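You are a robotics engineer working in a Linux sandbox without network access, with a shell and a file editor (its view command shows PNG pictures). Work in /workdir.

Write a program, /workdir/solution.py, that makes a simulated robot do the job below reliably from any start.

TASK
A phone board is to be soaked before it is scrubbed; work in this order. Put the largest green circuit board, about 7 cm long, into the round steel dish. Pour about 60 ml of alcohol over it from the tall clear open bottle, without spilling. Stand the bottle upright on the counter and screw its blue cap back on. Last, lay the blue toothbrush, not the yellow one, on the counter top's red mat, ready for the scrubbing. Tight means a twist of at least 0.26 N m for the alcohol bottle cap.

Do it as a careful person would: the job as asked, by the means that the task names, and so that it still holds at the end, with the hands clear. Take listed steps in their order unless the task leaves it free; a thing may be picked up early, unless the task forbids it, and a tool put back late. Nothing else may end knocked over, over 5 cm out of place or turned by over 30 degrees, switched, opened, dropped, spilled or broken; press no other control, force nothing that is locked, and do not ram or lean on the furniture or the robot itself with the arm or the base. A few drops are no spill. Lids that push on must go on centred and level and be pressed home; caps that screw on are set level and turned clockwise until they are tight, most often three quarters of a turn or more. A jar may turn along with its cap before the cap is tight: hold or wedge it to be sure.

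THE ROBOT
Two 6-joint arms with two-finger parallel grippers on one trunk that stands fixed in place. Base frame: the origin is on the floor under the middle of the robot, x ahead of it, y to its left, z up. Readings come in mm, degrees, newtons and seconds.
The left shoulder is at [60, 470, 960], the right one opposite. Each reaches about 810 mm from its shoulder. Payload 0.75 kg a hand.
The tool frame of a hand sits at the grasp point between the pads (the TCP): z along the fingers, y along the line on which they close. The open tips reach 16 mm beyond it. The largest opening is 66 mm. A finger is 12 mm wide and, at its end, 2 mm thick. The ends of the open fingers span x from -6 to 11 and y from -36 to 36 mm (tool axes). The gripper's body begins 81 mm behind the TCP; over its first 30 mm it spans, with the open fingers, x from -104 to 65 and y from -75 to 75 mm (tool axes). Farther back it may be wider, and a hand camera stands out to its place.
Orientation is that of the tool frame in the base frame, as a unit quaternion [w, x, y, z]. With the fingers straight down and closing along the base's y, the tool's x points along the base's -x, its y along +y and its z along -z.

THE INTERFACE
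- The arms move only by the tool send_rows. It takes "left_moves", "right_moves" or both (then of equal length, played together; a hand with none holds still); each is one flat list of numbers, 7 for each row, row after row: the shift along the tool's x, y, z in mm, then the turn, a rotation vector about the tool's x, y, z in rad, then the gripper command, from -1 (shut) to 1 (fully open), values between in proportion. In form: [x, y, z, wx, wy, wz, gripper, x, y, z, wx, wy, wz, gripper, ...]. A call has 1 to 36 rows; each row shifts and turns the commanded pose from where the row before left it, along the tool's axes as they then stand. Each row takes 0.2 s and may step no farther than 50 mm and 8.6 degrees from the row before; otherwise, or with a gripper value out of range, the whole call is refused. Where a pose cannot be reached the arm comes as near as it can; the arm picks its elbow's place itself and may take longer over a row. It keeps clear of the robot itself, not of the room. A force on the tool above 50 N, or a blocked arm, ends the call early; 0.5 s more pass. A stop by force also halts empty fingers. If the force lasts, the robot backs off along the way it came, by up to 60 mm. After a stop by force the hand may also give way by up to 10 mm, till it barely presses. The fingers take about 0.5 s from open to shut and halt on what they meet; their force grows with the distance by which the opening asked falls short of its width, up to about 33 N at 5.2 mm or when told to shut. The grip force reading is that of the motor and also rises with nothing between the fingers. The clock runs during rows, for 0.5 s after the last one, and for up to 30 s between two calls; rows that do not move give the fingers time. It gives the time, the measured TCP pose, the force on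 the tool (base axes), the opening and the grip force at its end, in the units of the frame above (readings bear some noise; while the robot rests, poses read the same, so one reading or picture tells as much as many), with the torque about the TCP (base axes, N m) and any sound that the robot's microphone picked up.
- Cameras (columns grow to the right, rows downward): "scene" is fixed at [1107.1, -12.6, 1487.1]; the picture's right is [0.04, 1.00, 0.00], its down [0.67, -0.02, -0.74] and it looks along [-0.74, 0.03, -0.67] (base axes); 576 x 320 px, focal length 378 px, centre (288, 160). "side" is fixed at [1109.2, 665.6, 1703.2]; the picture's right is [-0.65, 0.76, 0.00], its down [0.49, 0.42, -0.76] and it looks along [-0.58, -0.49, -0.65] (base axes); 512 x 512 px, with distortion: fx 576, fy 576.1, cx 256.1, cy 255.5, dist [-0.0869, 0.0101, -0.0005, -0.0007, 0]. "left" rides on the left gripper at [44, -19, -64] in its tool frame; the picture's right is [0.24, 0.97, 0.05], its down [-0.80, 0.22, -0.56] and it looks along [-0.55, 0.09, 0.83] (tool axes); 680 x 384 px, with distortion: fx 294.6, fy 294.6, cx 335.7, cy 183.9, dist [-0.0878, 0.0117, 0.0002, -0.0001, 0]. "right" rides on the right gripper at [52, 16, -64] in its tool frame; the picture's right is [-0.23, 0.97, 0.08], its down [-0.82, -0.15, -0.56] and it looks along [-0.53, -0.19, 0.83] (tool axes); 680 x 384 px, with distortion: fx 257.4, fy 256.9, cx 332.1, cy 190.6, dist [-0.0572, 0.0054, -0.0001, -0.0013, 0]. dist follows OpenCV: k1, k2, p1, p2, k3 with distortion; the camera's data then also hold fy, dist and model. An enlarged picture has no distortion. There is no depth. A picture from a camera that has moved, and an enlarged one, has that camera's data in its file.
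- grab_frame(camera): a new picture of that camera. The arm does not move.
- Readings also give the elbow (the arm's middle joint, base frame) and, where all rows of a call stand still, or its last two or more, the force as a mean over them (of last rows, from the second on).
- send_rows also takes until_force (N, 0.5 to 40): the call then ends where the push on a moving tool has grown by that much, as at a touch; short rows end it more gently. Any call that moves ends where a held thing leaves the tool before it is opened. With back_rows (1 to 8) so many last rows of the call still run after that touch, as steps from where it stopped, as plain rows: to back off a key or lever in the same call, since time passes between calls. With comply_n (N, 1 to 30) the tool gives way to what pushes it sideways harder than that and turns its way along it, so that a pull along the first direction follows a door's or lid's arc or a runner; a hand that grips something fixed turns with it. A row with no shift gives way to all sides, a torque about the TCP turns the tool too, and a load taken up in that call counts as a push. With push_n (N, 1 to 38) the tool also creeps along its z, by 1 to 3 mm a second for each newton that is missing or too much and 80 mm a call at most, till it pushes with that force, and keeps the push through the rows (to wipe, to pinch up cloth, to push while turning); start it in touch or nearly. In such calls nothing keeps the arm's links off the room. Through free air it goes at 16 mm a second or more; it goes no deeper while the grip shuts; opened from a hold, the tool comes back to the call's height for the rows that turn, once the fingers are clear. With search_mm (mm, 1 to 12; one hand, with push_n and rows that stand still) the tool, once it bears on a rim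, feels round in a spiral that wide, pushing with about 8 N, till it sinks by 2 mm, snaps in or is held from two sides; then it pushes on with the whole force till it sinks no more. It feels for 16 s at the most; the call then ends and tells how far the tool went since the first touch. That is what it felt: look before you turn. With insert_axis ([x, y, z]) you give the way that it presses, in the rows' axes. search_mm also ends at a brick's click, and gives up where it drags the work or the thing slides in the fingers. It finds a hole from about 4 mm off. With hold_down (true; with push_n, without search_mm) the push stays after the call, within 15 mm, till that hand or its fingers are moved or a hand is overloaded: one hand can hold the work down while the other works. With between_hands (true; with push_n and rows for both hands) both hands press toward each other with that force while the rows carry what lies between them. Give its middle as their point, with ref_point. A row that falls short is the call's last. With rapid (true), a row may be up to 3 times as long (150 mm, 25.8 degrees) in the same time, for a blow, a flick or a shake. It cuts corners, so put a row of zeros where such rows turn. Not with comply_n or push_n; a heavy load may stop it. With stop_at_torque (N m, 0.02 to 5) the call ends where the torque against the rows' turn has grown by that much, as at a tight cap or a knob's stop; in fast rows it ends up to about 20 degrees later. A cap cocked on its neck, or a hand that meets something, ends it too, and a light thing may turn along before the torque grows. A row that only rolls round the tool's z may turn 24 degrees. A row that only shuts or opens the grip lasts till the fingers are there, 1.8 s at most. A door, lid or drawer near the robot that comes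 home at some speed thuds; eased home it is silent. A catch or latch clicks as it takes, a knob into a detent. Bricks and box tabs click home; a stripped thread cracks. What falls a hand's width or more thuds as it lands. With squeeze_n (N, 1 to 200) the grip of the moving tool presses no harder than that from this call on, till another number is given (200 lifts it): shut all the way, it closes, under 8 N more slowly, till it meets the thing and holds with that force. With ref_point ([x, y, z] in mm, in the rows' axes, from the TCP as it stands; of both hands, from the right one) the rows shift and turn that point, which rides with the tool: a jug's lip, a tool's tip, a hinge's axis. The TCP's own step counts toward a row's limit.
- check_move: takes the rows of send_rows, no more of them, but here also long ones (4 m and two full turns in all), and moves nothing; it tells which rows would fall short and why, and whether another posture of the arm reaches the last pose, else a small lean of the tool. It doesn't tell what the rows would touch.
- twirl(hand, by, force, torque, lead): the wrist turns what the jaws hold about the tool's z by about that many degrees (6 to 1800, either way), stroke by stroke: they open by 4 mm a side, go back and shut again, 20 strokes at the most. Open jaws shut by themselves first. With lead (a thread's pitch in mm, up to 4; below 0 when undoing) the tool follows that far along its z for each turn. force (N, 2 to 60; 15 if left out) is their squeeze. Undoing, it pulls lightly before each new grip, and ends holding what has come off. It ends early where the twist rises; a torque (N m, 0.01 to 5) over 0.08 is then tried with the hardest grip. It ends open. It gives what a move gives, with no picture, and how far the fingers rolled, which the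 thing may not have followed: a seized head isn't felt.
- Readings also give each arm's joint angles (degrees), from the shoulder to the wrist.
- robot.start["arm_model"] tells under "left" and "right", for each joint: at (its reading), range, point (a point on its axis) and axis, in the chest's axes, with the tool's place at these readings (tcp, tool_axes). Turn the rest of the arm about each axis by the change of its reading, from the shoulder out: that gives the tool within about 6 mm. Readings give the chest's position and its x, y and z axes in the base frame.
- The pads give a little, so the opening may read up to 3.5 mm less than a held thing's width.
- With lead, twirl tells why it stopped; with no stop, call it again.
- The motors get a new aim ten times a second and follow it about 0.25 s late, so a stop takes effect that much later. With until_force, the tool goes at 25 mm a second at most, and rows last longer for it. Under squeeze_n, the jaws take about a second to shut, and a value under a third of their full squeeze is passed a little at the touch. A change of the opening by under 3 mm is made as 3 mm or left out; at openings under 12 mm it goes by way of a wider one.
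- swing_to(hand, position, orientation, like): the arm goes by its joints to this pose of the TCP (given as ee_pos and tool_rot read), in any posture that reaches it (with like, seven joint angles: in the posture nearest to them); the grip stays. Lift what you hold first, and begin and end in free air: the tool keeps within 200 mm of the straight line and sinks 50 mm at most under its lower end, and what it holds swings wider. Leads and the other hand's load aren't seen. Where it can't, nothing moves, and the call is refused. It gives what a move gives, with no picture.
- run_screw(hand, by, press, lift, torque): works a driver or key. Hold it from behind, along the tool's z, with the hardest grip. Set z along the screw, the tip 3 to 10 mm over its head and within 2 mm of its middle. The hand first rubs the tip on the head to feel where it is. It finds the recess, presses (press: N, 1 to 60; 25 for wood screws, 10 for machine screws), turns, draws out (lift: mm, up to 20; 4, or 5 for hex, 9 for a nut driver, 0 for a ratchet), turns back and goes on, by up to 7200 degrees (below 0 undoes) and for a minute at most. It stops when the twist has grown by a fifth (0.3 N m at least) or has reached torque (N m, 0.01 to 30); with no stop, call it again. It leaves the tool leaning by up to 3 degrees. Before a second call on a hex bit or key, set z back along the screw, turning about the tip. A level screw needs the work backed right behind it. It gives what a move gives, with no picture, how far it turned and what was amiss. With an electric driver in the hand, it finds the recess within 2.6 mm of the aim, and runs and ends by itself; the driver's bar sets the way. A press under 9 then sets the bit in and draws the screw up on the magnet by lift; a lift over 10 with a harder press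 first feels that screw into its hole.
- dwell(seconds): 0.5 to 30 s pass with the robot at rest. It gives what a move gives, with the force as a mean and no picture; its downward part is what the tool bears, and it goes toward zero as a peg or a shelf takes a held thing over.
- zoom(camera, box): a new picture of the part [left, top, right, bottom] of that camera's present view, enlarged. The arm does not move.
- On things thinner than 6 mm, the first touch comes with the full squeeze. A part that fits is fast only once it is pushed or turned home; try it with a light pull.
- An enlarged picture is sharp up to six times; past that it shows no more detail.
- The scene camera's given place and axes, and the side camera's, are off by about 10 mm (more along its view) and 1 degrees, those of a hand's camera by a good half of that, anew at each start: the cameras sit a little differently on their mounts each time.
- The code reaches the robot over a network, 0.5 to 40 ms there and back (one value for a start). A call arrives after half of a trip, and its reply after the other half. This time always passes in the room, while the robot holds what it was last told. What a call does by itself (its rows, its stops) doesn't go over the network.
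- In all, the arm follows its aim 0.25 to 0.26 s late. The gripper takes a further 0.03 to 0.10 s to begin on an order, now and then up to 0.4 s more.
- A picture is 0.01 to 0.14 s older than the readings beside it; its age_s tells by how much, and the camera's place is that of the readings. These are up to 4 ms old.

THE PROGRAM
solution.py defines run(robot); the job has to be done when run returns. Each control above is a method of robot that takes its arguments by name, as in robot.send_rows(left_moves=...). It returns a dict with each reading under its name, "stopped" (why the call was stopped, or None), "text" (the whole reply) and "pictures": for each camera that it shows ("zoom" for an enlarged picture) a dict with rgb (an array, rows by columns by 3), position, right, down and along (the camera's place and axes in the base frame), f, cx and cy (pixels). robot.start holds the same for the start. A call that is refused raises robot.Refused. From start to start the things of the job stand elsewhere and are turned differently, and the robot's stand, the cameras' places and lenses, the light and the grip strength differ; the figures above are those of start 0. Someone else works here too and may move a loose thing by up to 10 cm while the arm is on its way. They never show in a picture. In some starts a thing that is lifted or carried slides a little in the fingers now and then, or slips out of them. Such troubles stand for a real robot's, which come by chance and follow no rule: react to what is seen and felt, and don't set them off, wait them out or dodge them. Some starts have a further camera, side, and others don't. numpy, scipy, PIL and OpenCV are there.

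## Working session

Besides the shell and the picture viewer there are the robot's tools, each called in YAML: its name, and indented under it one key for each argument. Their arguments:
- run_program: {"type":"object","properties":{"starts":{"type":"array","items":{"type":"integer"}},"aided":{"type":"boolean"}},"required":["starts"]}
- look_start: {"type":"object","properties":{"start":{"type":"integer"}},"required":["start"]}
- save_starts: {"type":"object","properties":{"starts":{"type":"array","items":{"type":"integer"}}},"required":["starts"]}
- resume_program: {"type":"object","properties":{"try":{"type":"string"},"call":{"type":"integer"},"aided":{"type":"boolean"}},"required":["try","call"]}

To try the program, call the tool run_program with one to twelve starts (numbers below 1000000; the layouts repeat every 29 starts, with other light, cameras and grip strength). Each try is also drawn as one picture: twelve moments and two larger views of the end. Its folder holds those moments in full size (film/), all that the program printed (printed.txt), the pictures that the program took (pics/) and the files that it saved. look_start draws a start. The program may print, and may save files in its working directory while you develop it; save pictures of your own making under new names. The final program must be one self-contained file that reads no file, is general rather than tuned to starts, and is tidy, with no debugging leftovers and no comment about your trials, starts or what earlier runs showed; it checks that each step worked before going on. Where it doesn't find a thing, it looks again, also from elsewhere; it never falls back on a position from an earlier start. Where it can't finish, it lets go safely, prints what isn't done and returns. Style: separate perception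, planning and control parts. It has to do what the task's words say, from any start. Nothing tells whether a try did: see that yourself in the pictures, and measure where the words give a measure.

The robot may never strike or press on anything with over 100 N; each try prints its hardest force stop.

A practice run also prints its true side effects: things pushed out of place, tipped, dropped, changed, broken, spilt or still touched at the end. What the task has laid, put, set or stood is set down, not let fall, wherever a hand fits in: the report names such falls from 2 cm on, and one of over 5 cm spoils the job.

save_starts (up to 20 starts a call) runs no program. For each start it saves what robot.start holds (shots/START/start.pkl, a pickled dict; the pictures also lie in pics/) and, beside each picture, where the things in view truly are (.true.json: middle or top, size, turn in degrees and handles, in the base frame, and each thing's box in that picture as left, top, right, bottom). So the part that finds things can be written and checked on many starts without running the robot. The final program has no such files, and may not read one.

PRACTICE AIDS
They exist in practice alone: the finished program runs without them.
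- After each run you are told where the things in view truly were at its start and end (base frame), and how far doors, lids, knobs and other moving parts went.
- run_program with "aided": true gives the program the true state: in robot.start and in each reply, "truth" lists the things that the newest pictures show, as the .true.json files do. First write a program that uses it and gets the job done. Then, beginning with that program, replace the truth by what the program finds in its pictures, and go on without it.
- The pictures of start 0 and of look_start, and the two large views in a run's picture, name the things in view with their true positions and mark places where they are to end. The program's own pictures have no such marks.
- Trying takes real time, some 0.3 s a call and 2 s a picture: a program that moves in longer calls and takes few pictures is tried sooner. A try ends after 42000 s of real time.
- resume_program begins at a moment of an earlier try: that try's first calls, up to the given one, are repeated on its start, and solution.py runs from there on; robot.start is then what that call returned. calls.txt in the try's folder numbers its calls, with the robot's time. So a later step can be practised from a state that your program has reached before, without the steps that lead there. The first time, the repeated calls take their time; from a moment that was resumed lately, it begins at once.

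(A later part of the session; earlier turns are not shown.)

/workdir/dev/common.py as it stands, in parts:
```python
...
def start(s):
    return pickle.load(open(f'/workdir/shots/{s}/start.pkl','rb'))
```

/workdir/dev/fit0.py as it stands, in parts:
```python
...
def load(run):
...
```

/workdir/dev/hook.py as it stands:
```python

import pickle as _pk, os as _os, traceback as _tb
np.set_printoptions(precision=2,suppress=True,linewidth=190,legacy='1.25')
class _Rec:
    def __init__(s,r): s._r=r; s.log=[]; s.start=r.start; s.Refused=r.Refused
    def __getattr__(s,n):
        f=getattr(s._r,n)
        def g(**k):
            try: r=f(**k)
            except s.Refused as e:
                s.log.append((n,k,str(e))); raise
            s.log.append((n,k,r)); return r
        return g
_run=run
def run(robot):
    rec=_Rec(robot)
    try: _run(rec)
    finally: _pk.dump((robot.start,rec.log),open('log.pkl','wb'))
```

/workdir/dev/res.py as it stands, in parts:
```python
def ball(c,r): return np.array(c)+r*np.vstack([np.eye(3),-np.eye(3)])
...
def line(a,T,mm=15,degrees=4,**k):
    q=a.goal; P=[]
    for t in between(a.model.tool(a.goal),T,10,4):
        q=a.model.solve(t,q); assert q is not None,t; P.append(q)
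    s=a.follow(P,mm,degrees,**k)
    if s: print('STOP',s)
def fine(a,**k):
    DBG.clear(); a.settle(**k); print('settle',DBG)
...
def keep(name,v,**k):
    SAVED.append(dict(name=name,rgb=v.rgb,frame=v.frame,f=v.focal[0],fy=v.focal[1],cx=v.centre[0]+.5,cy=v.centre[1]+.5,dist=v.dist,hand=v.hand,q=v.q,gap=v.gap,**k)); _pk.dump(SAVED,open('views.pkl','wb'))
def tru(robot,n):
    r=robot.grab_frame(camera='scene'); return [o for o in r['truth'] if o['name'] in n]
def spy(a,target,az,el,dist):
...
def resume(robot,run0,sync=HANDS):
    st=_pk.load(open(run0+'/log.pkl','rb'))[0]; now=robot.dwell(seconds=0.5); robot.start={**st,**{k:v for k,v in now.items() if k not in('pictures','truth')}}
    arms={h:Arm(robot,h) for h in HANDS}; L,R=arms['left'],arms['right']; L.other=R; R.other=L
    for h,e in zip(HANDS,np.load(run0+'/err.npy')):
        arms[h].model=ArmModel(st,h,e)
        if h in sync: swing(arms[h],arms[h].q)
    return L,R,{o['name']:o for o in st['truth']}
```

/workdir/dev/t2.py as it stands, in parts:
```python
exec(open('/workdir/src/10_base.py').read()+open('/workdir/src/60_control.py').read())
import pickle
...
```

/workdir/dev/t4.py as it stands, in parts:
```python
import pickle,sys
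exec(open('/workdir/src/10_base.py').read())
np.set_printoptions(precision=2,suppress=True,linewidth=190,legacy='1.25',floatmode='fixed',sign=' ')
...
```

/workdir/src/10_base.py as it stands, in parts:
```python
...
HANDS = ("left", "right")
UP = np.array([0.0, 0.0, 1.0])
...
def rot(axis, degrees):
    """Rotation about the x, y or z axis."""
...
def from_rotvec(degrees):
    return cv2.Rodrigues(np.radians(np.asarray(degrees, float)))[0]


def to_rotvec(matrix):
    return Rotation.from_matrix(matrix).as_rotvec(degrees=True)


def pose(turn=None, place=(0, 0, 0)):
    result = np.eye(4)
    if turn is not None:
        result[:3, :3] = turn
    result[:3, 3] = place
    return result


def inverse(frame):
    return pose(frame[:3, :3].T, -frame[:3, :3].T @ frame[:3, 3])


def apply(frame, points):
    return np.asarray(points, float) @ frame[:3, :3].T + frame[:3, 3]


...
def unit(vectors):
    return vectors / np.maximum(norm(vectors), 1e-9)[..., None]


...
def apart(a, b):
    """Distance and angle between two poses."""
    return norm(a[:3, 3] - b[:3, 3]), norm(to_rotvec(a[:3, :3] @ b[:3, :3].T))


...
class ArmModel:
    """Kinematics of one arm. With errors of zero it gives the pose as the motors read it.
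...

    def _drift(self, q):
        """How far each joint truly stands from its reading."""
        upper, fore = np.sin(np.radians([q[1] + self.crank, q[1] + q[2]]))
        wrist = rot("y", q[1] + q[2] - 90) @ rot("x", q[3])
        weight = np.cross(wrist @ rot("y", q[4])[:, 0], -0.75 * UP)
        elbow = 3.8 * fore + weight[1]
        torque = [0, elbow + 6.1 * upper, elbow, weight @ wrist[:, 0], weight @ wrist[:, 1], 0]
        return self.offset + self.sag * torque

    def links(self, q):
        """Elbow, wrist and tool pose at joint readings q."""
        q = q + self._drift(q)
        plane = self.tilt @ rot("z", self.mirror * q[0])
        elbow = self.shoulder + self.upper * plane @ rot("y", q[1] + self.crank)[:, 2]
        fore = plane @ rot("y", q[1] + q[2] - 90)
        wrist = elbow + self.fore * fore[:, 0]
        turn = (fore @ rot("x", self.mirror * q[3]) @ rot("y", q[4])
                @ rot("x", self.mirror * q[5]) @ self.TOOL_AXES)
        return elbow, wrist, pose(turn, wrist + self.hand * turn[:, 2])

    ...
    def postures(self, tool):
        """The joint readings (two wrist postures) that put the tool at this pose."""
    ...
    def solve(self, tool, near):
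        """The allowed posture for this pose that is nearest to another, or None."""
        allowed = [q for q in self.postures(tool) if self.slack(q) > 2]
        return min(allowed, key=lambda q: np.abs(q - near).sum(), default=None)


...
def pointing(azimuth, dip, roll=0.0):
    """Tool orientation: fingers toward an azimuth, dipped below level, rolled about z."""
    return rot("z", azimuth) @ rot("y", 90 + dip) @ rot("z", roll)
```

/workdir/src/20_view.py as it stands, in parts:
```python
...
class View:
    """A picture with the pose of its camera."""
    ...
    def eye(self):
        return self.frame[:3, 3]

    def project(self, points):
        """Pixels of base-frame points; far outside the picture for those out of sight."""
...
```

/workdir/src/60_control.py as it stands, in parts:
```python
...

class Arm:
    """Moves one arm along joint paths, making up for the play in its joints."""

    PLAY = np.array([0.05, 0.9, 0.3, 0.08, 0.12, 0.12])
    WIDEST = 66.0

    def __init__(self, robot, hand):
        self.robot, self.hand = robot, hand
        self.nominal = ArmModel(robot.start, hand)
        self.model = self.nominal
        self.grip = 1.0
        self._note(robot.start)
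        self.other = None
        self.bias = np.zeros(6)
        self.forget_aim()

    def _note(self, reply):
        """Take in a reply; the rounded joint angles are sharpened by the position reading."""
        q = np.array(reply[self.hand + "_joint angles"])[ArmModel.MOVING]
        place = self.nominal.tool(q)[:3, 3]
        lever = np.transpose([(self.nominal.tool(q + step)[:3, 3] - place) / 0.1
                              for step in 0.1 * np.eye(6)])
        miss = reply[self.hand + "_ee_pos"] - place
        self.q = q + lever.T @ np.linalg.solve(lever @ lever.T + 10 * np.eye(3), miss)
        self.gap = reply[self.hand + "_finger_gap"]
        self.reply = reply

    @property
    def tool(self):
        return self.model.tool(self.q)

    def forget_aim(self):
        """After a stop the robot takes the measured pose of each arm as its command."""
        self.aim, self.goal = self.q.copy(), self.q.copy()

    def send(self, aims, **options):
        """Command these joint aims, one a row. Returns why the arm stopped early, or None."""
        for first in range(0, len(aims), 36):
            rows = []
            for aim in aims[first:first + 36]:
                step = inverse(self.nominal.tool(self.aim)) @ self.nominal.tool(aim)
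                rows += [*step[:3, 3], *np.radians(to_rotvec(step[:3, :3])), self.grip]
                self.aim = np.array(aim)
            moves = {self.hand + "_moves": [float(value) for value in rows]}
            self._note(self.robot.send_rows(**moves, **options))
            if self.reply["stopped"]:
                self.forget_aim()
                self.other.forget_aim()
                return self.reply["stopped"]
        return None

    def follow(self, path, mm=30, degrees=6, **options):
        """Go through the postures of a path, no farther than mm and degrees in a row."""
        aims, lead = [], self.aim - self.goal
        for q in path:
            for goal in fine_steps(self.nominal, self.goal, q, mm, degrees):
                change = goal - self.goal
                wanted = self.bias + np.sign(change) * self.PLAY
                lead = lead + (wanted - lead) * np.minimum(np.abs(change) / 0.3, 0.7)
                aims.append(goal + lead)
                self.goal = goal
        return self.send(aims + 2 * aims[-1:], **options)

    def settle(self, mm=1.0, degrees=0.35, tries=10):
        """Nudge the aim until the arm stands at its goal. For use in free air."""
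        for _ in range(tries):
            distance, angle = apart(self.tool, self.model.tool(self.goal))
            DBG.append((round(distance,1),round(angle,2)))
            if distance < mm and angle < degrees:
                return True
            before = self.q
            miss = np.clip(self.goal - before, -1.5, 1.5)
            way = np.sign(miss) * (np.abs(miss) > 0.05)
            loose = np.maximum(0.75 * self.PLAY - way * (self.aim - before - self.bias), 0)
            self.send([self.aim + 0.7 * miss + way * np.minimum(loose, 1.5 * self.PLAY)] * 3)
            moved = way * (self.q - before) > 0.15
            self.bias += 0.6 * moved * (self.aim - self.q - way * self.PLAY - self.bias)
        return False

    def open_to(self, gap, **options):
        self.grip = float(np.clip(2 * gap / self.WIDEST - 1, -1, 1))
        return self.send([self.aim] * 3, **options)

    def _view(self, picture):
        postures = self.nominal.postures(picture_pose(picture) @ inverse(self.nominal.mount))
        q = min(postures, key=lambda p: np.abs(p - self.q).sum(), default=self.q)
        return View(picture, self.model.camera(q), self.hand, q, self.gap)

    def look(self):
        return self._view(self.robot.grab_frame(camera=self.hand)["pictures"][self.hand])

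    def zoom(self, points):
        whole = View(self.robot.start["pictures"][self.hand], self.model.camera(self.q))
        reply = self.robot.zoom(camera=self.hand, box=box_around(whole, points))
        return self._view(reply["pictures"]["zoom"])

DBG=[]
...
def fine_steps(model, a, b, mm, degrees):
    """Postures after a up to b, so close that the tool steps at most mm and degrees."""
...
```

View /workdir/tmp/m.png

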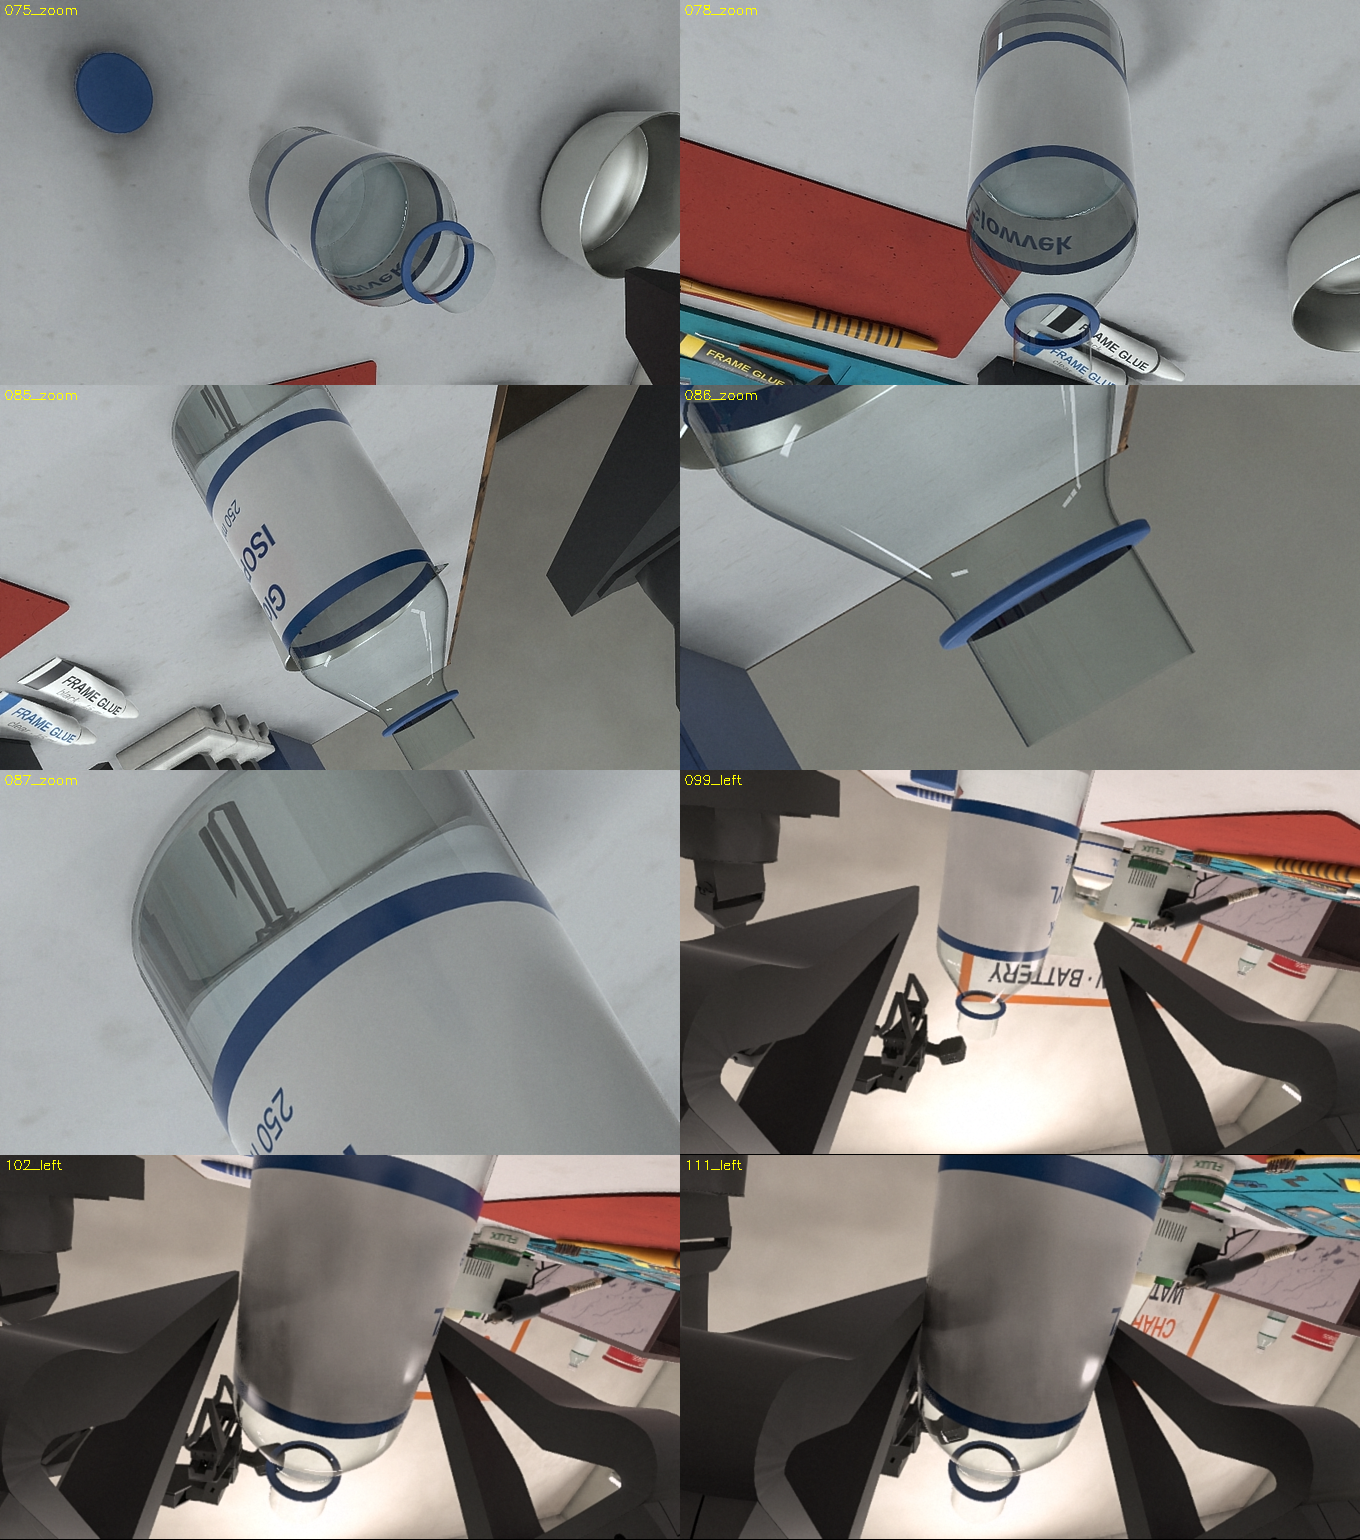

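```bash
cd /workdir && cat > dev/lv.py <<'E'
import pickle,sys,glob,json
for _f in sorted(glob.glob('/workdir/src/[1-6]*.py')): exec(compile(open(_f).read(),_f,'exec'))
np.set_printoptions(precision=2,suppress=True,linewidth=190,legacy='1.25')
def loadviews(run):
    out=[]
    for d in pickle.load(open(f'/workdir/runs/{run}/views.pkl','rb')):
        v=View(d,d['frame'],d['hand'],d['q'],d['gap']); v.name=d['name']; v.d=d; out.append(v)
    return out
def circ(c,r,R=np.eye(3),n=90):
    a=np.linspace(0,2*np.pi,n,endpoint=False); return np.array(c)+np.c_[r*np.cos(a),r*np.sin(a),0*a]@R.T
def dots(im,px,col=(255,0,0),s=1,r=0):
    for p in np.reshape(px,(-1,2)):
        if np.all(np.abs(p)<5000): cv2.circle(im,tuple(np.round((p+.5)*s-.5).astype(int).tolist()),r,col,-1)
def big(v,s): return cv2.resize(v.rgb if hasattr(v,'rgb') else v,None,fx=s,fy=s,interpolation=cv2.INTER_CUBIC if s>=1 else cv2.INTER_AREA)
def show(ims,cols=2,name='m'):
    H=max(i.shape[0] for i in ims); W=max(i.shape[1] for i in ims); rows=(len(ims)+cols-1)//cols
    M=np.zeros((rows*H,cols*W,3),np.uint8)
    for k,i in enumerate(ims):
        if i.ndim==2: i=np.dstack([i]*3)
        M[(k//cols)*H:(k//cols)*H+i.shape[0],(k%cols)*W:(k%cols)*W+i.shape[1]]=i
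    cv2.imwrite(f'/workdir/tmp/{name}.png',M[...,::-1])
E
cat > dev/p1.py <<'E'
exec(open('/workdir/dev/lv.py').read())
V=loadviews('006_start22')
# rectify: resample the plane through the bottle axis facing the camera
B=np.array([409,-97,778.])
ims=[]
for v in (V[3],V[4],V[5]):
    d=unit((B-v.eye)*[1,1,0]); r=np.cross(d,UP); S=7
    u,h=np.meshgrid(np.arange(-35,35,1/S),np.arange(155,-12,-1/S))
    P=B+u[...,None]*r+h[...,None]*UP; px=v.project(P).astype(np.float32)
    im=cv2.remap(v.rgb,px[...,0],px[...,1],cv2.INTER_CUBIC)
    for k in range(-10,155,10): cv2.line(im,(0,(155-k)*S),(12,(155-k)*S),(255,0,0)); cv2.putText(im,str(k),(12,(155-k)*S+4),0,.4,(255,255,0)); [cv2.circle(im,((x+35)*S,(155-k)*S),1,(255,0,0),-1) for x in range(-30,31,10)]
    ims.append(im); print(v.eye-B)
show(ims,3)
E
python dev/p1.py
```

```text
[  -1.17 -244.67  154.36]
[  -1.17 -244.67  154.36]
[  -1.17 -244.67  154.36]
```

View /workdir/tmp/m.png

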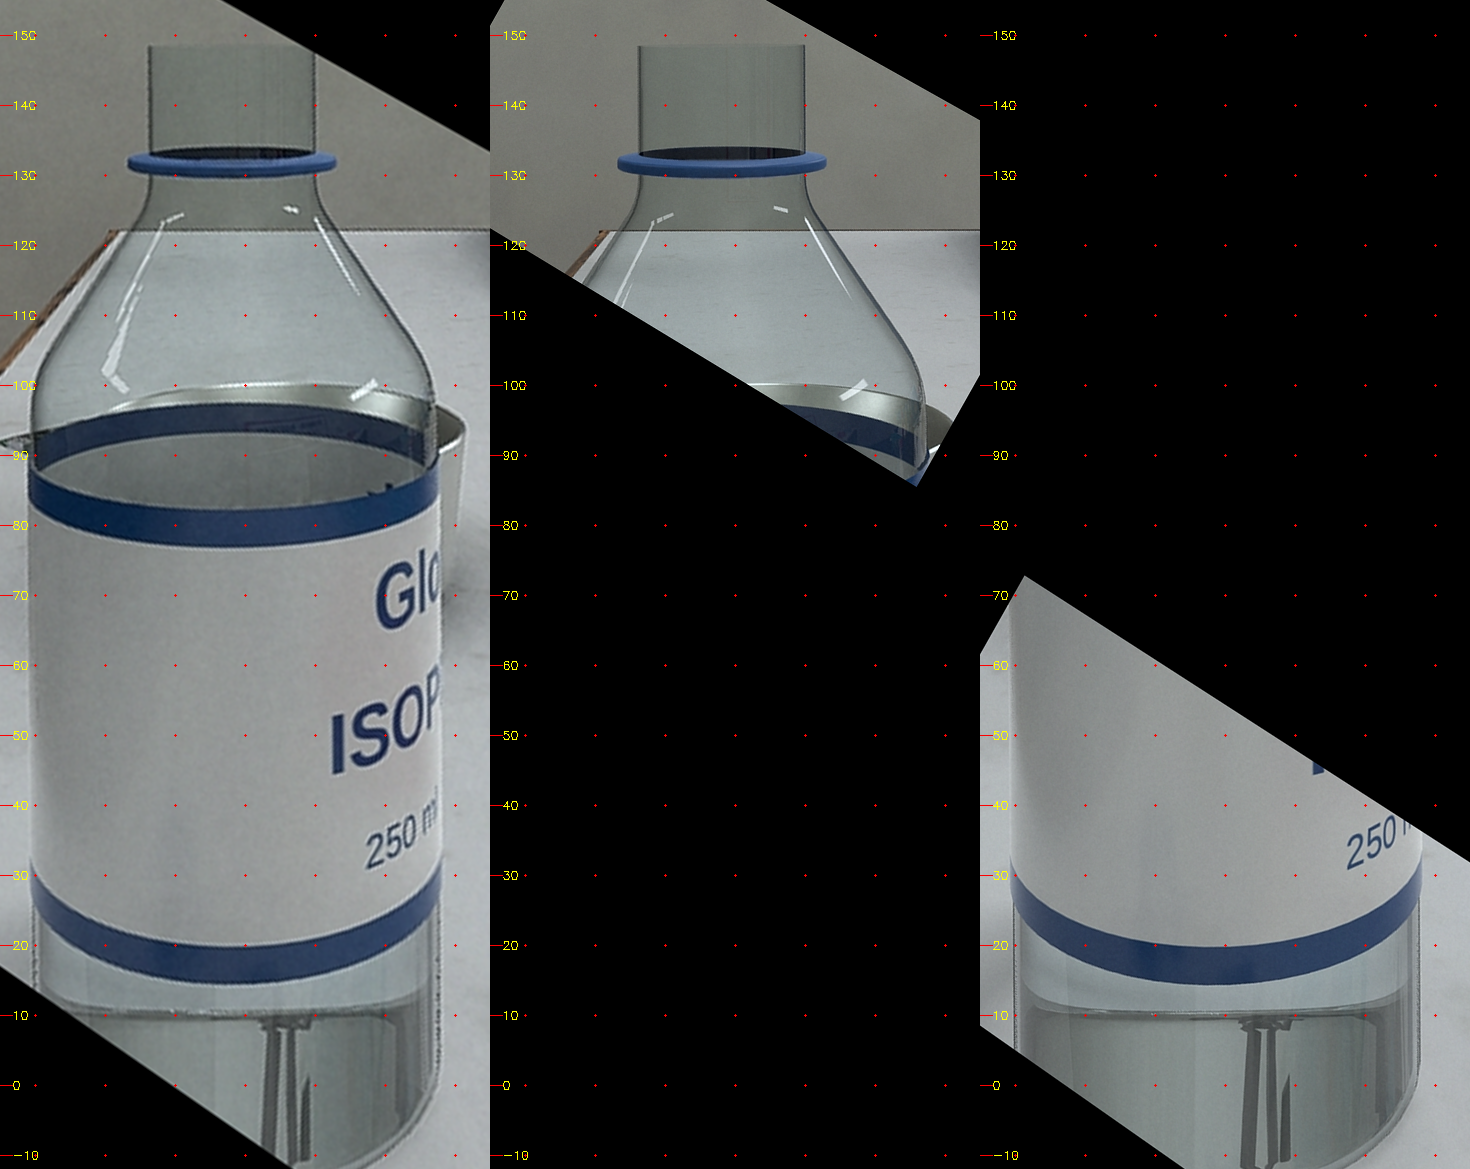

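```bash
cd /workdir && cat > dev/t5.py <<'E'
exec(open('/workdir/dev/lv.py').read())
def leads(run,h):
    st,log=pickle.load(open(f'/workdir/runs/{run}/log.pkl','rb'))
    def rp(r): return pose(Rotation.from_quat(r[h+'_tool_rot'],scalar_first=True).as_matrix(),r[h+'_ee_pos'])
    m=ArmModel(pickle.load(open('/workdir/shots/0/start.pkl','rb')),h); out=[]
    C=rp(st) if h+'_ee_pos' in st else None; prev=None; A=[]
    for i,(n,k,r) in enumerate(log,1):
        if isinstance(r,str) or h+'_ee_pos' not in r: continue
        q=np.array(r[h+'_joint angles'])[m.MOVING]
        if C is None: C=rp(r)
        if n=='swing_to' and k['hand']==h: C=pose(Rotation.from_quat(k['orientation'],scalar_first=True).as_matrix(),k['position']); prev=q; continue
        elif n=='send_rows' and h+'_moves' in k:
            A=[]
            for row in np.reshape(k[h+'_moves'],(-1,7)): C=C@pose(from_rotvec(np.degrees(row[3:6])),row[:3])
        else: continue
        if r['stopped']: C=rp(r); prev=q; continue
        a=min(m.postures(C),key=lambda x:abs(x-q).sum(),default=q)
        if prev is not None:
            upper, fore = np.sin(np.radians([q[1] + m.crank, q[1] + q[2]]))
            wrist = rot("y", q[1] + q[2] - 90) @ rot("x", q[3]); w = np.cross(wrist @ rot("y", q[4])[:, 0], -0.75 * UP)
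            el=3.8*fore+w[1]; tq=np.array([0,el+6.1*upper,el,w@wrist[:,0],w@wrist[:,1],0])
            out.append((a-q,q-prev,tq,i))
        prev=q
    return out
if __name__=='__main__':
  for run in sys.argv[1:]:
    for h in HANDS:
        o=leads(run,h)
        if len(o)<8: continue
        Ld,D,T=[np.array([x[k] for x in o]) for k in range(3)]
        s=''
        for j in range(6):
            k=(np.abs(D[:,j])>0.5)&(np.abs(Ld[:,j])<6); sg=np.sign(D[k,j]); X=np.c_[T[k,j],sg,sg*np.abs(T[k,j])]
            f=least_squares(lambda p:X@p-Ld[k,j],np.zeros(3),loss='soft_l1',f_scale=.05); s+=f' | {f.x.round(3).tolist()} {np.median(np.abs(f.fun)):.2f}'
        print(run,h,len(o),s)
E
python dev/t5.py 004_start0 004_start3 005_start22 006_start22
```

```text
Traceback (most recent call last):
  File "/workdir/dev/t5.py", line 28, in <module>
    o=leads(run,h)
  File "/workdir/dev/t5.py", line 7, in leads
    for i,(n,k,r) in enumerate(log,1):
          ^^^^^^^
ValueError: too many values to unpack (expected 3)
```

```bash
cd /workdir && python dev/t5.py 005_start22 006_start22; python -c "
import pickle
st,log=pickle.load(open('runs/004_start0/log.pkl','rb')); print([type(x) for x in log[0]])"
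```

```text
005_start22 left 74  | [0.0, 0.013, 0.0] 0.39 | [-0.051, 0.113, 0.19] 0.22 | [-0.085, 0.75, -0.107] 0.11 | [-4.316, -0.219, -3.754] 0.65 | [-1.186, 0.361, -1.332] 0.18 | [0.0, 0.148, 0.0] 0.44
005_start22 right 68  | [0.0, 0.111, 0.0] 0.45 | [-0.035, 0.141, 0.164] 0.21 | [-0.066, 0.983, -0.111] 0.18 | [-2.142, 0.387, -2.507] 0.79 | [0.871, 0.075, 1.615] 0.24 | [0.0, 0.172, 0.0] 0.29
006_start22 left 16  | [0.0, 0.121, 0.0] 0.04 | [-0.21, -0.05, 0.171] 0.05 | [-0.137, -1.481, 0.446] 0.05 | [-0.526, -0.838, 3.019] 0.02 | [-0.521, 0.141, 0.283] 0.01 | [0.0, 0.34, 0.0] 0.07
006_start22 right 9  | [0.0, 0.154, 0.0] 0.02 | [-0.203, -0.338, 0.263] 0.01 | [-0.127, -0.051, 0.216] 0.00 | [-24.689, 0.425, -24.666] 0.00 | [-3.319, 0.207, -1.963] 0.16 | [0.0, 0.203, 0.0] 0.13
[<class 'str'>, <class 'str'>, <class 'str'>, <class 'str'>, <class 'str'>]
```

```bash
cd /workdir && python - <<'E'
s=open('src/10_base.py').read()
old=s[s.index('    def _drift(self, q):'):s.index('    def links(self, q):')]
new='''    def torques(self, q, load=0.0):
        """Gravity's torque on each joint in N m, with a load in N at the TCP."""
        upper, fore = np.sin(np.radians([q[1] + self.crank, q[1] + q[2]]))
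        wrist = rot("y", q[1] + q[2] - 90) @ rot("x", self.mirror * q[3])
        hand = np.cross(wrist @ rot("y", q[4])[:, 0], -(0.75 + 0.2 * load) * UP)
        elbow = hand[1] + (3.8 + 0.3 * load) * fore
        return np.array([0, elbow + (6.1 + 0.3 * load) * upper, elbow,
                         self.mirror * hand @ wrist[:, 0], hand @ wrist[:, 1], 0])

    def _drift(self, q):
        """How far each joint truly stands from its reading."""
        return self.offset + self.sag * self.torques(q)

'''
open('src/10_base.py','w').write(s.replace(old,new))
s=open('src/60_control.py').read()
a=s.index('class Arm:'); b=s.index('    def open_to')
new='''class Arm:
    """Moves one arm along joint paths, making up for the sag and the play in its joints.

    A joint comes to rest short of its aim by a lead that depends on its load and on the way
    it last moved. The lead's three terms are learnt from the moves in free air.
    """

    LEAD = np.array([[0, 0.13, 0], [-0.2, 0.1, 0.16], [-0.13, 0.1, 0.08],
                     [-0.5, 0.12, 0.2], [-0.5, 0.14, 0.2], [0, 0.2, 0]])
    LEAD_DOUBT = np.array([[0.05, 0.1, 0.05]] * 3 + [[0.3, 0.1, 0.2]] * 3)
    WIDEST = 66.0

    def __init__(self, robot, hand):
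        self.robot, self.hand = robot, hand
        self.nominal = ArmModel(robot.start, hand)
        self.model = self.nominal
        self.grip, self.load = 1.0, 0.0
        self.other = None
        self.lead = self.LEAD.copy()
        self.doubt = np.array([np.diag(row ** 2) for row in self.LEAD_DOUBT])
        self._note(robot.start)
        self.forget_aim()

    def _note(self, reply):
        """Take in a reply; the rounded joint angles are sharpened by the position reading."""
        q = np.array(reply[self.hand + "_joint angles"])[ArmModel.MOVING]
        place = self.nominal.tool(q)[:3, 3]
        lever = np.transpose([(self.nominal.tool(q + step)[:3, 3] - place) / 0.1
                              for step in 0.1 * np.eye(6)])
        miss = reply[self.hand + "_ee_pos"] - place
        self.q = q + lever.T @ np.linalg.solve(lever @ lever.T + 10 * np.eye(3), miss)
        self.gap = reply[self.hand + "_finger_gap"]
        self.reply = reply

    @property
    def tool(self):
        return self.model.tool(self.q)

    def forget_aim(self):
        """After a stop the robot takes the measured pose of each arm as its command."""
        self.aim, self.goal = self.q.copy(), self.q.copy()
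        self.way, self.trim = np.zeros(6), np.zeros(6)

    def _terms(self, q, way):
        torques = self.nominal.torques(q, self.load)
        return np.c_[torques, way, way * np.abs(torques)]

    def _aim_for(self, q):
        return q + (self.lead * self._terms(q, self.way)).sum(1) + self.trim

    def _learn(self):
        for joint, terms in enumerate(self._terms(self.q, self.way)):
            surprise = (self.aim - self.q)[joint] - self.lead[joint] @ terms
            if abs(self.way[joint]) > 0.98 and abs(surprise) < 1:
                spread = self.doubt[joint] @ terms
                gain = spread / (terms @ spread + 0.01)
                self.lead[joint] += gain * surprise
                self.doubt[joint] -= np.outer(gain, spread)

    def swing(self, q):
        """Go to a posture by the joints; this also makes the robot's command known exactly."""
        self.goal, self.way, self.trim = q, np.zeros(6), np.zeros(6)
        self.aim = self._aim_for(q)
        tool = self.nominal.tool(self.aim)
        self._note(self.robot.swing_to(
            hand=self.hand, position=tool[:3, 3].tolist(), like=np.insert(q, 2, 0).tolist(),
            orientation=Rotation.from_matrix(tool[:3, :3]).as_quat()[[3, 0, 1, 2]].tolist()))

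    def send(self, aims, **options):
        """Command these joint aims, one a row. Returns why the arm stopped early, or None."""
        for first in range(0, len(aims), 36):
            rows = []
            for aim in aims[first:first + 36]:
                step = inverse(self.nominal.tool(self.aim)) @ self.nominal.tool(aim)
                rows += [*step[:3, 3], *np.radians(to_rotvec(step[:3, :3])), self.grip]
                self.aim = np.array(aim)
            moves = {self.hand + "_moves": [float(value) for value in rows]}
            self._note(self.robot.send_rows(**moves, **options))
            if self.reply["stopped"]:
                self.forget_aim()
                self.other.forget_aim()
                return self.reply["stopped"]
        return None

    def follow(self, path, mm=30, degrees=6, free=True, **options):
        """Go through the postures of a path, no farther than mm and degrees in a row."""
        aims = []
        for q in path:
            for goal in fine_steps(self.nominal, self.goal, q, mm, degrees):
                change = goal - self.goal
                self.way = np.clip(self.way + np.clip(change / 0.15, -0.8, 0.8), -1, 1)
                self.trim = self.trim * np.exp(-np.abs(change).max() / 15)
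                self.goal = goal
                aims += fine_steps(self.nominal, (aims or [self.aim])[-1], self._aim_for(goal),
                                   48, 8.2)
        stopped = self.send(aims + 2 * aims[-1:], **options)
        if free and not stopped:
            self._learn()
        return stopped

    def settle(self, mm=1.0, degrees=0.35, tries=8):
        """Nudge the aim until the arm stands at its goal. For use in free air."""
        for _ in range(tries):
            distance, angle = apart(self.tool, self.model.tool(self.goal))
            DBG.append((round(distance,1),round(angle,2)))
            if distance < mm and angle < degrees:
                return True
            miss = np.clip(self.goal - self.q, -1.5, 1.5)
            way = np.where(np.abs(miss) > 0.05, np.sign(miss), self.way)
            self.trim = self.trim + np.where(np.abs(self.way) > 0.98, 0.9 * miss, 0)
            self.way = way
            self.send([self._aim_for(self.goal)] * 3)
        return False

'''
open('src/60_control.py','w').write(s[:a]+new+s[b:])
s=open('dev/res.py').read()
s=s.replace("if h in sync: swing(arms[h],arms[h].q)","if h in sync: arms[h].swing(arms[h].q)")
open('dev/res.py','w').write(s)
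E
cat > dev/vol.py <<'E'
import numpy as np
Z=np.array([0,96,100,105,110,120,125,128,148.]); RO=np.array([28.8,28.8,28.2,26.3,23,16,12.9,11.9,11.8])
def kept(tilt,wall=0.8,floor=1.5):
    z=np.linspace(floor,148,600); r=np.interp(z,Z,RO)-wall; t=np.radians(tilt)
    edge=np.clip((r[-1]-(148-z)/np.tan(t))/r,-1,1)
    return np.trapezoid(r*r*(np.arccos(edge)-edge*np.sqrt(1-edge**2)),z)/1000
if __name__=='__main__':
    for t in range(60,96,2): print(t,round(kept(t),1),round(kept(t)/2.463+1.5,1),end=' | ')
E
python dev/vol.py
cat > dev/e3.py <<'E'
def run(robot):
    L,R,T=resume(robot,'/workdir/runs/005_start22',sync=['right']); z=T['repair counter']['top'][2]+2
    L.grip=-1; L.load=1.6; L.swing(L.q)
    D=np.r_[T['steel wash dish']['centre'][:2],z]
    H=inverse(pose(pointing(-85,15),75*UP))  # bottle in tool
    def P(tilt,az=-10,spin=-60,lip=None):
        # pour toward az; hand approach azimuth az+spin
        Rb=rot('z',az)@rot('y',tilt); h=np.interp(tilt,[0,30,60,75,100],[215,195,125,88,80]); back=np.interp(tilt,[0,50,70],[50,20,12])
        p=D+h*UP-back*rot('z',az)[:,0]-Rb@[11.8,0,148]
        return pose(Rb@rot('z',spin+85),p)@inverse(H)
    def tilt(): return np.degrees(np.arccos((L.tool@H)[2,2]))
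    def path(a,b):
        q=L.goal; out=[]
        for t in np.linspace(a,b,int(abs(a-b)/2)+2)[1:]: q=L.model.solve(P(t),q); assert q is not None,t; out.append(q)
        return out
    line(L,P(0)); fine(L); print(L.q,path(0,85)[::10])
    def level(n):
        c=apply(L.tool@H,[0,0,80]); spy(R,c,75,48,250); keep('level',R.zoom(ball(c,62)),B=L.tool@H,n=n)
        print(tilt(),tru(robot,['alcohol bottle']))
    level(0)
    for top in (74,77,80,83,86):
        spy(R,D+60*UP,125,25,300)
        L.follow(path(0,66),20,4); fine(L); L.follow(path(66,top),3,0.4); t0=L.reply['t']; print('top',top,tilt())
        for k in range(4):
            keep('pour',R.zoom(ball(D+60*UP,62)),B=L.tool@H); L._note(robot.dwell(seconds=2+2*k)); print(L.reply['t']-t0,tilt(),[l for l in L.reply['text'].split('\n') if not l.startswith(('t:','left','right','chest'))])
        print(tru(robot,['alcohol bottle','steel wash dish']))
        L.follow(path(top,0),20,4); fine(L); level(top)
    print(L.lead,R.lead)
E
cat src/10_base.py src/20_view.py src/60_control.py dev/res.py dev/e3.py dev/hook.py > solution.py
```

```text
60 269.2 110.8 | 62 265.5 109.3 | 64 261.2 107.5 | 66 255.9 105.4 | 68 249.6 102.8 | 70 241.9 99.7 | 72 232.3 95.8 | 74 220.2 90.9 | 76 204.7 84.6 | 78 186.6 77.3 | 80 167.3 69.4 | 82 147.4 61.3 | 84 127.2 53.1 | 86 107.1 45.0 | 88 87.5 37.0 | 90 68.6 29.4 | 92 50.9 22.2 | 94 34.8 15.6 | 
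```

resume_program:
  try: "006_start22"
  call: 91
  aided: true

```text
start 22: the program ran to its end; ended at 541 s after 163 calls; force stops 0; side effects: alcohol bottle is still touched; picture: runs/007_start22/film.png
truly, at the start (base frame, mm): donor board middle [360.0, 270.0, 778.0], turned 45.0 degrees; steel wash dish middle [419.0, 115.0, 797.0], turned 62.0 degrees; alcohol bottle middle [409.0, -97.0, 850.0], turned 87.0 degrees; repair counter top [655.0, 93.0, 776.0], turned 88.0 degrees; old toothbrush middle [405.0, -370.0, 783.0], turned -180.0 degrees; red heat mat top [580.0, -149.0, 778.0], turned 93.0 degrees; alcohol bottle cap middle [365.0, -184.0, 784.0], turned 62.0 degrees; black glue cap middle [573.0, 94.0, 789.0], turned -92.0 degrees; black glue tube middle [571.0, 49.0, 784.0], turned -92.0 degrees; clear glue cap middle [608.0, 92.0, 789.0], turned -92.0 degrees; clear glue tube middle [606.0, 47.0, 784.0], turned -92.0 degrees; hex screwdriver middle [651.0, 66.0, 829.0], turned 88.0 degrees; tripoint screwdriver middle [653.0, 47.0, 828.0], turned 88.0 degrees; star screwdriver middle [652.0, 23.0, 829.0], turned 88.0 degrees; cross screwdriver middle [650.0, 1.0, 829.0], turned 88.0 degrees; screen warmer plug middle [617.0, 263.0, 809.0], turned 88.0 degrees
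truly, at the end (base frame, mm): donor board middle [360.0, 270.0, 778.0], turned 45.0 degrees; steel wash dish middle [419.0, 115.0, 797.0], turned 62.0 degrees; alcohol bottle middle [359.0, 127.0, 916.0], turned 99.0 degrees; repair counter top [655.0, 93.0, 776.0], turned 88.0 degrees; old toothbrush middle [405.0, -370.0, 783.0], turned -180.0 degrees; red heat mat top [580.0, -149.0, 778.0], turned 93.0 degrees; black glue cap middle [573.0, 94.0, 789.0], turned -92.0 degrees; black glue tube middle [571.0, 49.0, 784.0], turned -92.0 degrees; clear glue cap middle [608.0, 92.0, 789.0], turned -92.0 degrees; clear glue tube middle [606.0, 47.0, 784.0], turned -92.0 degrees; screen warmer plug middle [617.0, 263.0, 809.0], turned 88.0 degrees; hex screwdriver middle [651.0, 66.0, 829.0], turned 88.0 degrees; tripoint screwdriver middle [653.0, 47.0, 828.0], turned 88.0 degrees; star screwdriver middle [652.0, 23.0, 829.0], turned 88.0 degrees; cross screwdriver middle [650.0, 1.0, 829.0], turned 88.0 degrees; screwdriver block middle [651.0, 35.0, 796.0], turned 88.0 degrees
truly, parts that move: dispenser dish slides from 0 (shut) to 5 (open) mm: -0 at the start, -0 to -0 on the way, -0 at the end
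 130.0, 862.0], 'size': [58.0, 58.0, 148.0], 'yaw': 84.0, 'tilt': 80, 'foot_top_z': [812.0, 911.0]}]
settle [(2.2, 0.43), (0.7, 0.32)]
spy [ 55.59  31.37  44.24  15.8   83.56 -23.19]
0.18384764319244212 [{'name': 'alcohol bottle', 'centre': [358.0, 126.0, 917.0], 'size': [58.0, 58.0, 148.0], 'yaw': 100.0, 'tilt': 1, 'foot_top_z': [842.0, 991.0]}]
spy [  26.71   52.3    41.25   50.35   82.76 -158.53]
settle [(1.6, 0.45), (1.2, 0.36), (1.3, 0.27), (1.6, 0.47), (2.7, 0.43), (1.9, 0.33), (1.2, 0.34), (0.9, 0.32)]
top 83 83.17572509396575
2.6000000000000227 83.17572509396575 []
7.100000000000023 83.17572509396575 []
13.600000000000023 83.17572509396575 []
22.100000000000023 83.16134248455386 []
[{'name': 'steel wash dish', 'centre': [419.0, 115.0, 797.0], 'size': [100.0, 98.0, 42.0], 'yaw': 62.0, 'tilt': 0, 'foot_top_z': [776.0, 819.0]}, {'name': 'alcohol bottle', 'centre': [334.0, 131.0, 864.0], 'size': [58.0, 58.0, 148.0], 'yaw': 84.0, 'tilt': 83, 'foot_top_z': [818.0, 911.0]}]
settle [(3.3, 0.13), (2.1, 0.28), (1.4, 0.12), (0.9, 0.44), (3.7, 0.92), (2.4, 0.59), (0.4, 0.14)]
spy [ 55.58  31.4   44.1   15.8   83.68 -23.17]
0.1227213512574747 [{'name': 'alcohol bottle', 'centre': [358.0, 126.0, 917.0], 'size': [58.0, 58.0, 148.0], 'yaw': 98.0, 'tilt': 3, 'foot_top_z': [841.0, 992.0]}]
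spy [  26.71   52.3    41.25   50.35   82.76 -158.53]
settle [(2.8, 0.48), (1.7, 0.55), (2.0, 0.38), (3.9, 0.25), (1.7, 0.4), (2.6, 0.41), (3.7, 0.43), (2.3, 0.31)]
top 86 86.3315059229287
2.5 86.3315059229287 []
7.100000000000023 86.3315059229287 []
13.600000000000023 86.3315059229287 []
22.100000000000023 86.32415992305901 []
[{'name': 'steel wash dish', 'centre': [419.0, 115.0, 797.0], 'size': [100.0, 98.0, 42.0], 'yaw': 62.0, 'tilt': 0, 'foot_top_z': [776.0, 819.0]}, {'name': 'alcohol bottle', 'centre': [334.0, 131.0, 865.0], 'size': [58.0, 58.0, 148.0], 'yaw': 85.0, 'tilt': 85, 'foot_top_z': [822.0, 909.0]}]
settle [(2.0, 0.67), (1.8, 0.58), (3.6, 0.76), (1.7, 0.5), (1.7, 0.34), (4.0, 0.87), (2.6, 0.71), (1.2, 0.48)]
spy [ 55.56  31.52  44.06  15.81  83.61 -23.21]
0.27205050423608584 [{'name': 'alcohol bottle', 'centre': [359.0, 127.0, 916.0], 'size': [58.0, 58.0, 148.0], 'yaw': 99.0, 'tilt': 3, 'foot_top_z': [840.0, 992.0]}]
[[ 0.    0.07  0.  ]
 [-0.19  0.23  0.15]
 [-0.1   0.1   0.08]
 [-1.48  0.17  0.22]
 [-0.69 -0.24  0.28]
 [ 0.    0.18  0.  ]] [[ 0.    0.13  0.  ]
 [-0.19  0.09  0.12]
 [-0.08  0.05  0.03]
 [-0.7   0.06  0.15]
 [-0.85  0.12  0.19]
 [ 0.    0.18  0.  ]]
```

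```bash
cd /workdir && head -32 runs/007_start22/printed.txt | cut -c1-400 | grep -v "^spy"; cat > dev/p2.py <<'E'
exec(open('/workdir/dev/lv.py').read())
V=loadviews(sys.argv[1]); show([big(v,float(sys.argv[4])) for v in V if v.name in sys.argv[2].split(',')],int(sys.argv[3]))
E
python dev/p2.py 007_start22 pour 4 0.6
```

```text
settle [(1.1, 0.15), (1.2, 0.38), (2.0, 0.33), (0.7, 0.3)]
[  35.11   15.72  135.4   135.6    52.2  -157.6 ] [array([  35.09,   15.34,  135.11,  134.07,   50.84, -154.88]), array([  34.09,   12.09,  132.2 ,  114.86,   43.01, -121.79]), array([ 32.25,  14.55, 127.06,  94.93,  44.69, -89.87]), array([ 30.14,  21.34, 120.28,  81.51,  52.22, -65.5 ]), array([ 28.27,  28.1 , 112.31,  72.67,  62.79, -44.15])]
0.2837308635371178 [{'name': 'alcohol bottle', 'centre': [358.0, 126.0, 919.0], 'size': [58.0, 58.0, 148.0], 'yaw': 100.0, 'tilt': 1, 'foot_top_z': [844.0, 993.0]}]
settle [(1.0, 0.21), (1.3, 0.1), (1.5, 0.51), (1.6, 0.56), (1.3, 0.25), (2.2, 0.6), (0.4, 0.58), (1.6, 0.35)]
top 74 74.2783638835271
2.5999999999999943 74.32435644597605 []
7.099999999999994 74.32435644597605 []
13.599999999999994 74.32435644597605 []
22.099999999999994 74.32435644597605 []
[{'name': 'steel wash dish', 'centre': [419.0, 115.0, 797.0], 'size': [100.0, 98.0, 42.0], 'yaw': 62.0, 'tilt': 0, 'foot_top_z': [776.0, 819.0]}, {'name': 'alcohol bottle', 'centre': [334.0, 130.0, 857.0], 'size': [58.0, 58.0, 148.0], 'yaw': 86.0, 'tilt': 74, 'foot_top_z': [801.0, 913.0]}]
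settle [(1.5, 0.13), (1.7, 0.16), (1.9, 0.23), (1.2, 0.11), (1.5, 0.2), (0.7, 0.07)]
0.05439662812821045 [{'name': 'alcohol bottle', 'centre': [358.0, 127.0, 917.0], 'size': [58.0, 58.0, 148.0], 'yaw': 100.0, 'tilt': 1, 'foot_top_z': [842.0, 991.0]}]
settle [(0.8, 0.37), (2.4, 0.43), (0.2, 0.18)]
top 77 77.25327874863396
2.599999999999966 77.25327874863396 []
7.099999999999966 77.25327874863396 []
13.599999999999966 77.25327874863396 []
22.099999999999966 77.25327874863396 []
[{'name': 'steel wash dish', 'centre': [419.0, 115.0, 797.0], 'size': [100.0, 98.0, 42.0], 'yaw': 62.0, 'tilt': 0, 'foot_top_z': [776.0, 819.0]}, {'name': 'alcohol bottle', 'centre': [335.0, 130.0, 858.0], 'size': [58.0, 58.0, 148.0], 'yaw': 85.0, 'tilt': 77, 'foot_top_z': [805.0, 911.0]}]
settle [(1.1, 0.11), (1.0, 0.07)]
0.05887336853609764 [{'name': 'alcohol bottle', 'centre': [359.0, 127.0, 917.0], 'size': [58.0, 58.0, 148.0], 'yaw': 100.0, 'tilt': 1, 'foot_top_z': [843.0, 992.0]}]
settle [(1.2, 0.13), (0.8, 0.38), (1.2, 0.28), (2.1, 0.26), (1.9, 0.41), (1.5, 0.34), (2.3, 0.16), (1.8, 0.41)]
top 80 80.27095389999606
2.5 80.27095389999606 []
7.0 80.26383522751824 []
13.599999999999966 80.26383522751824 []
```

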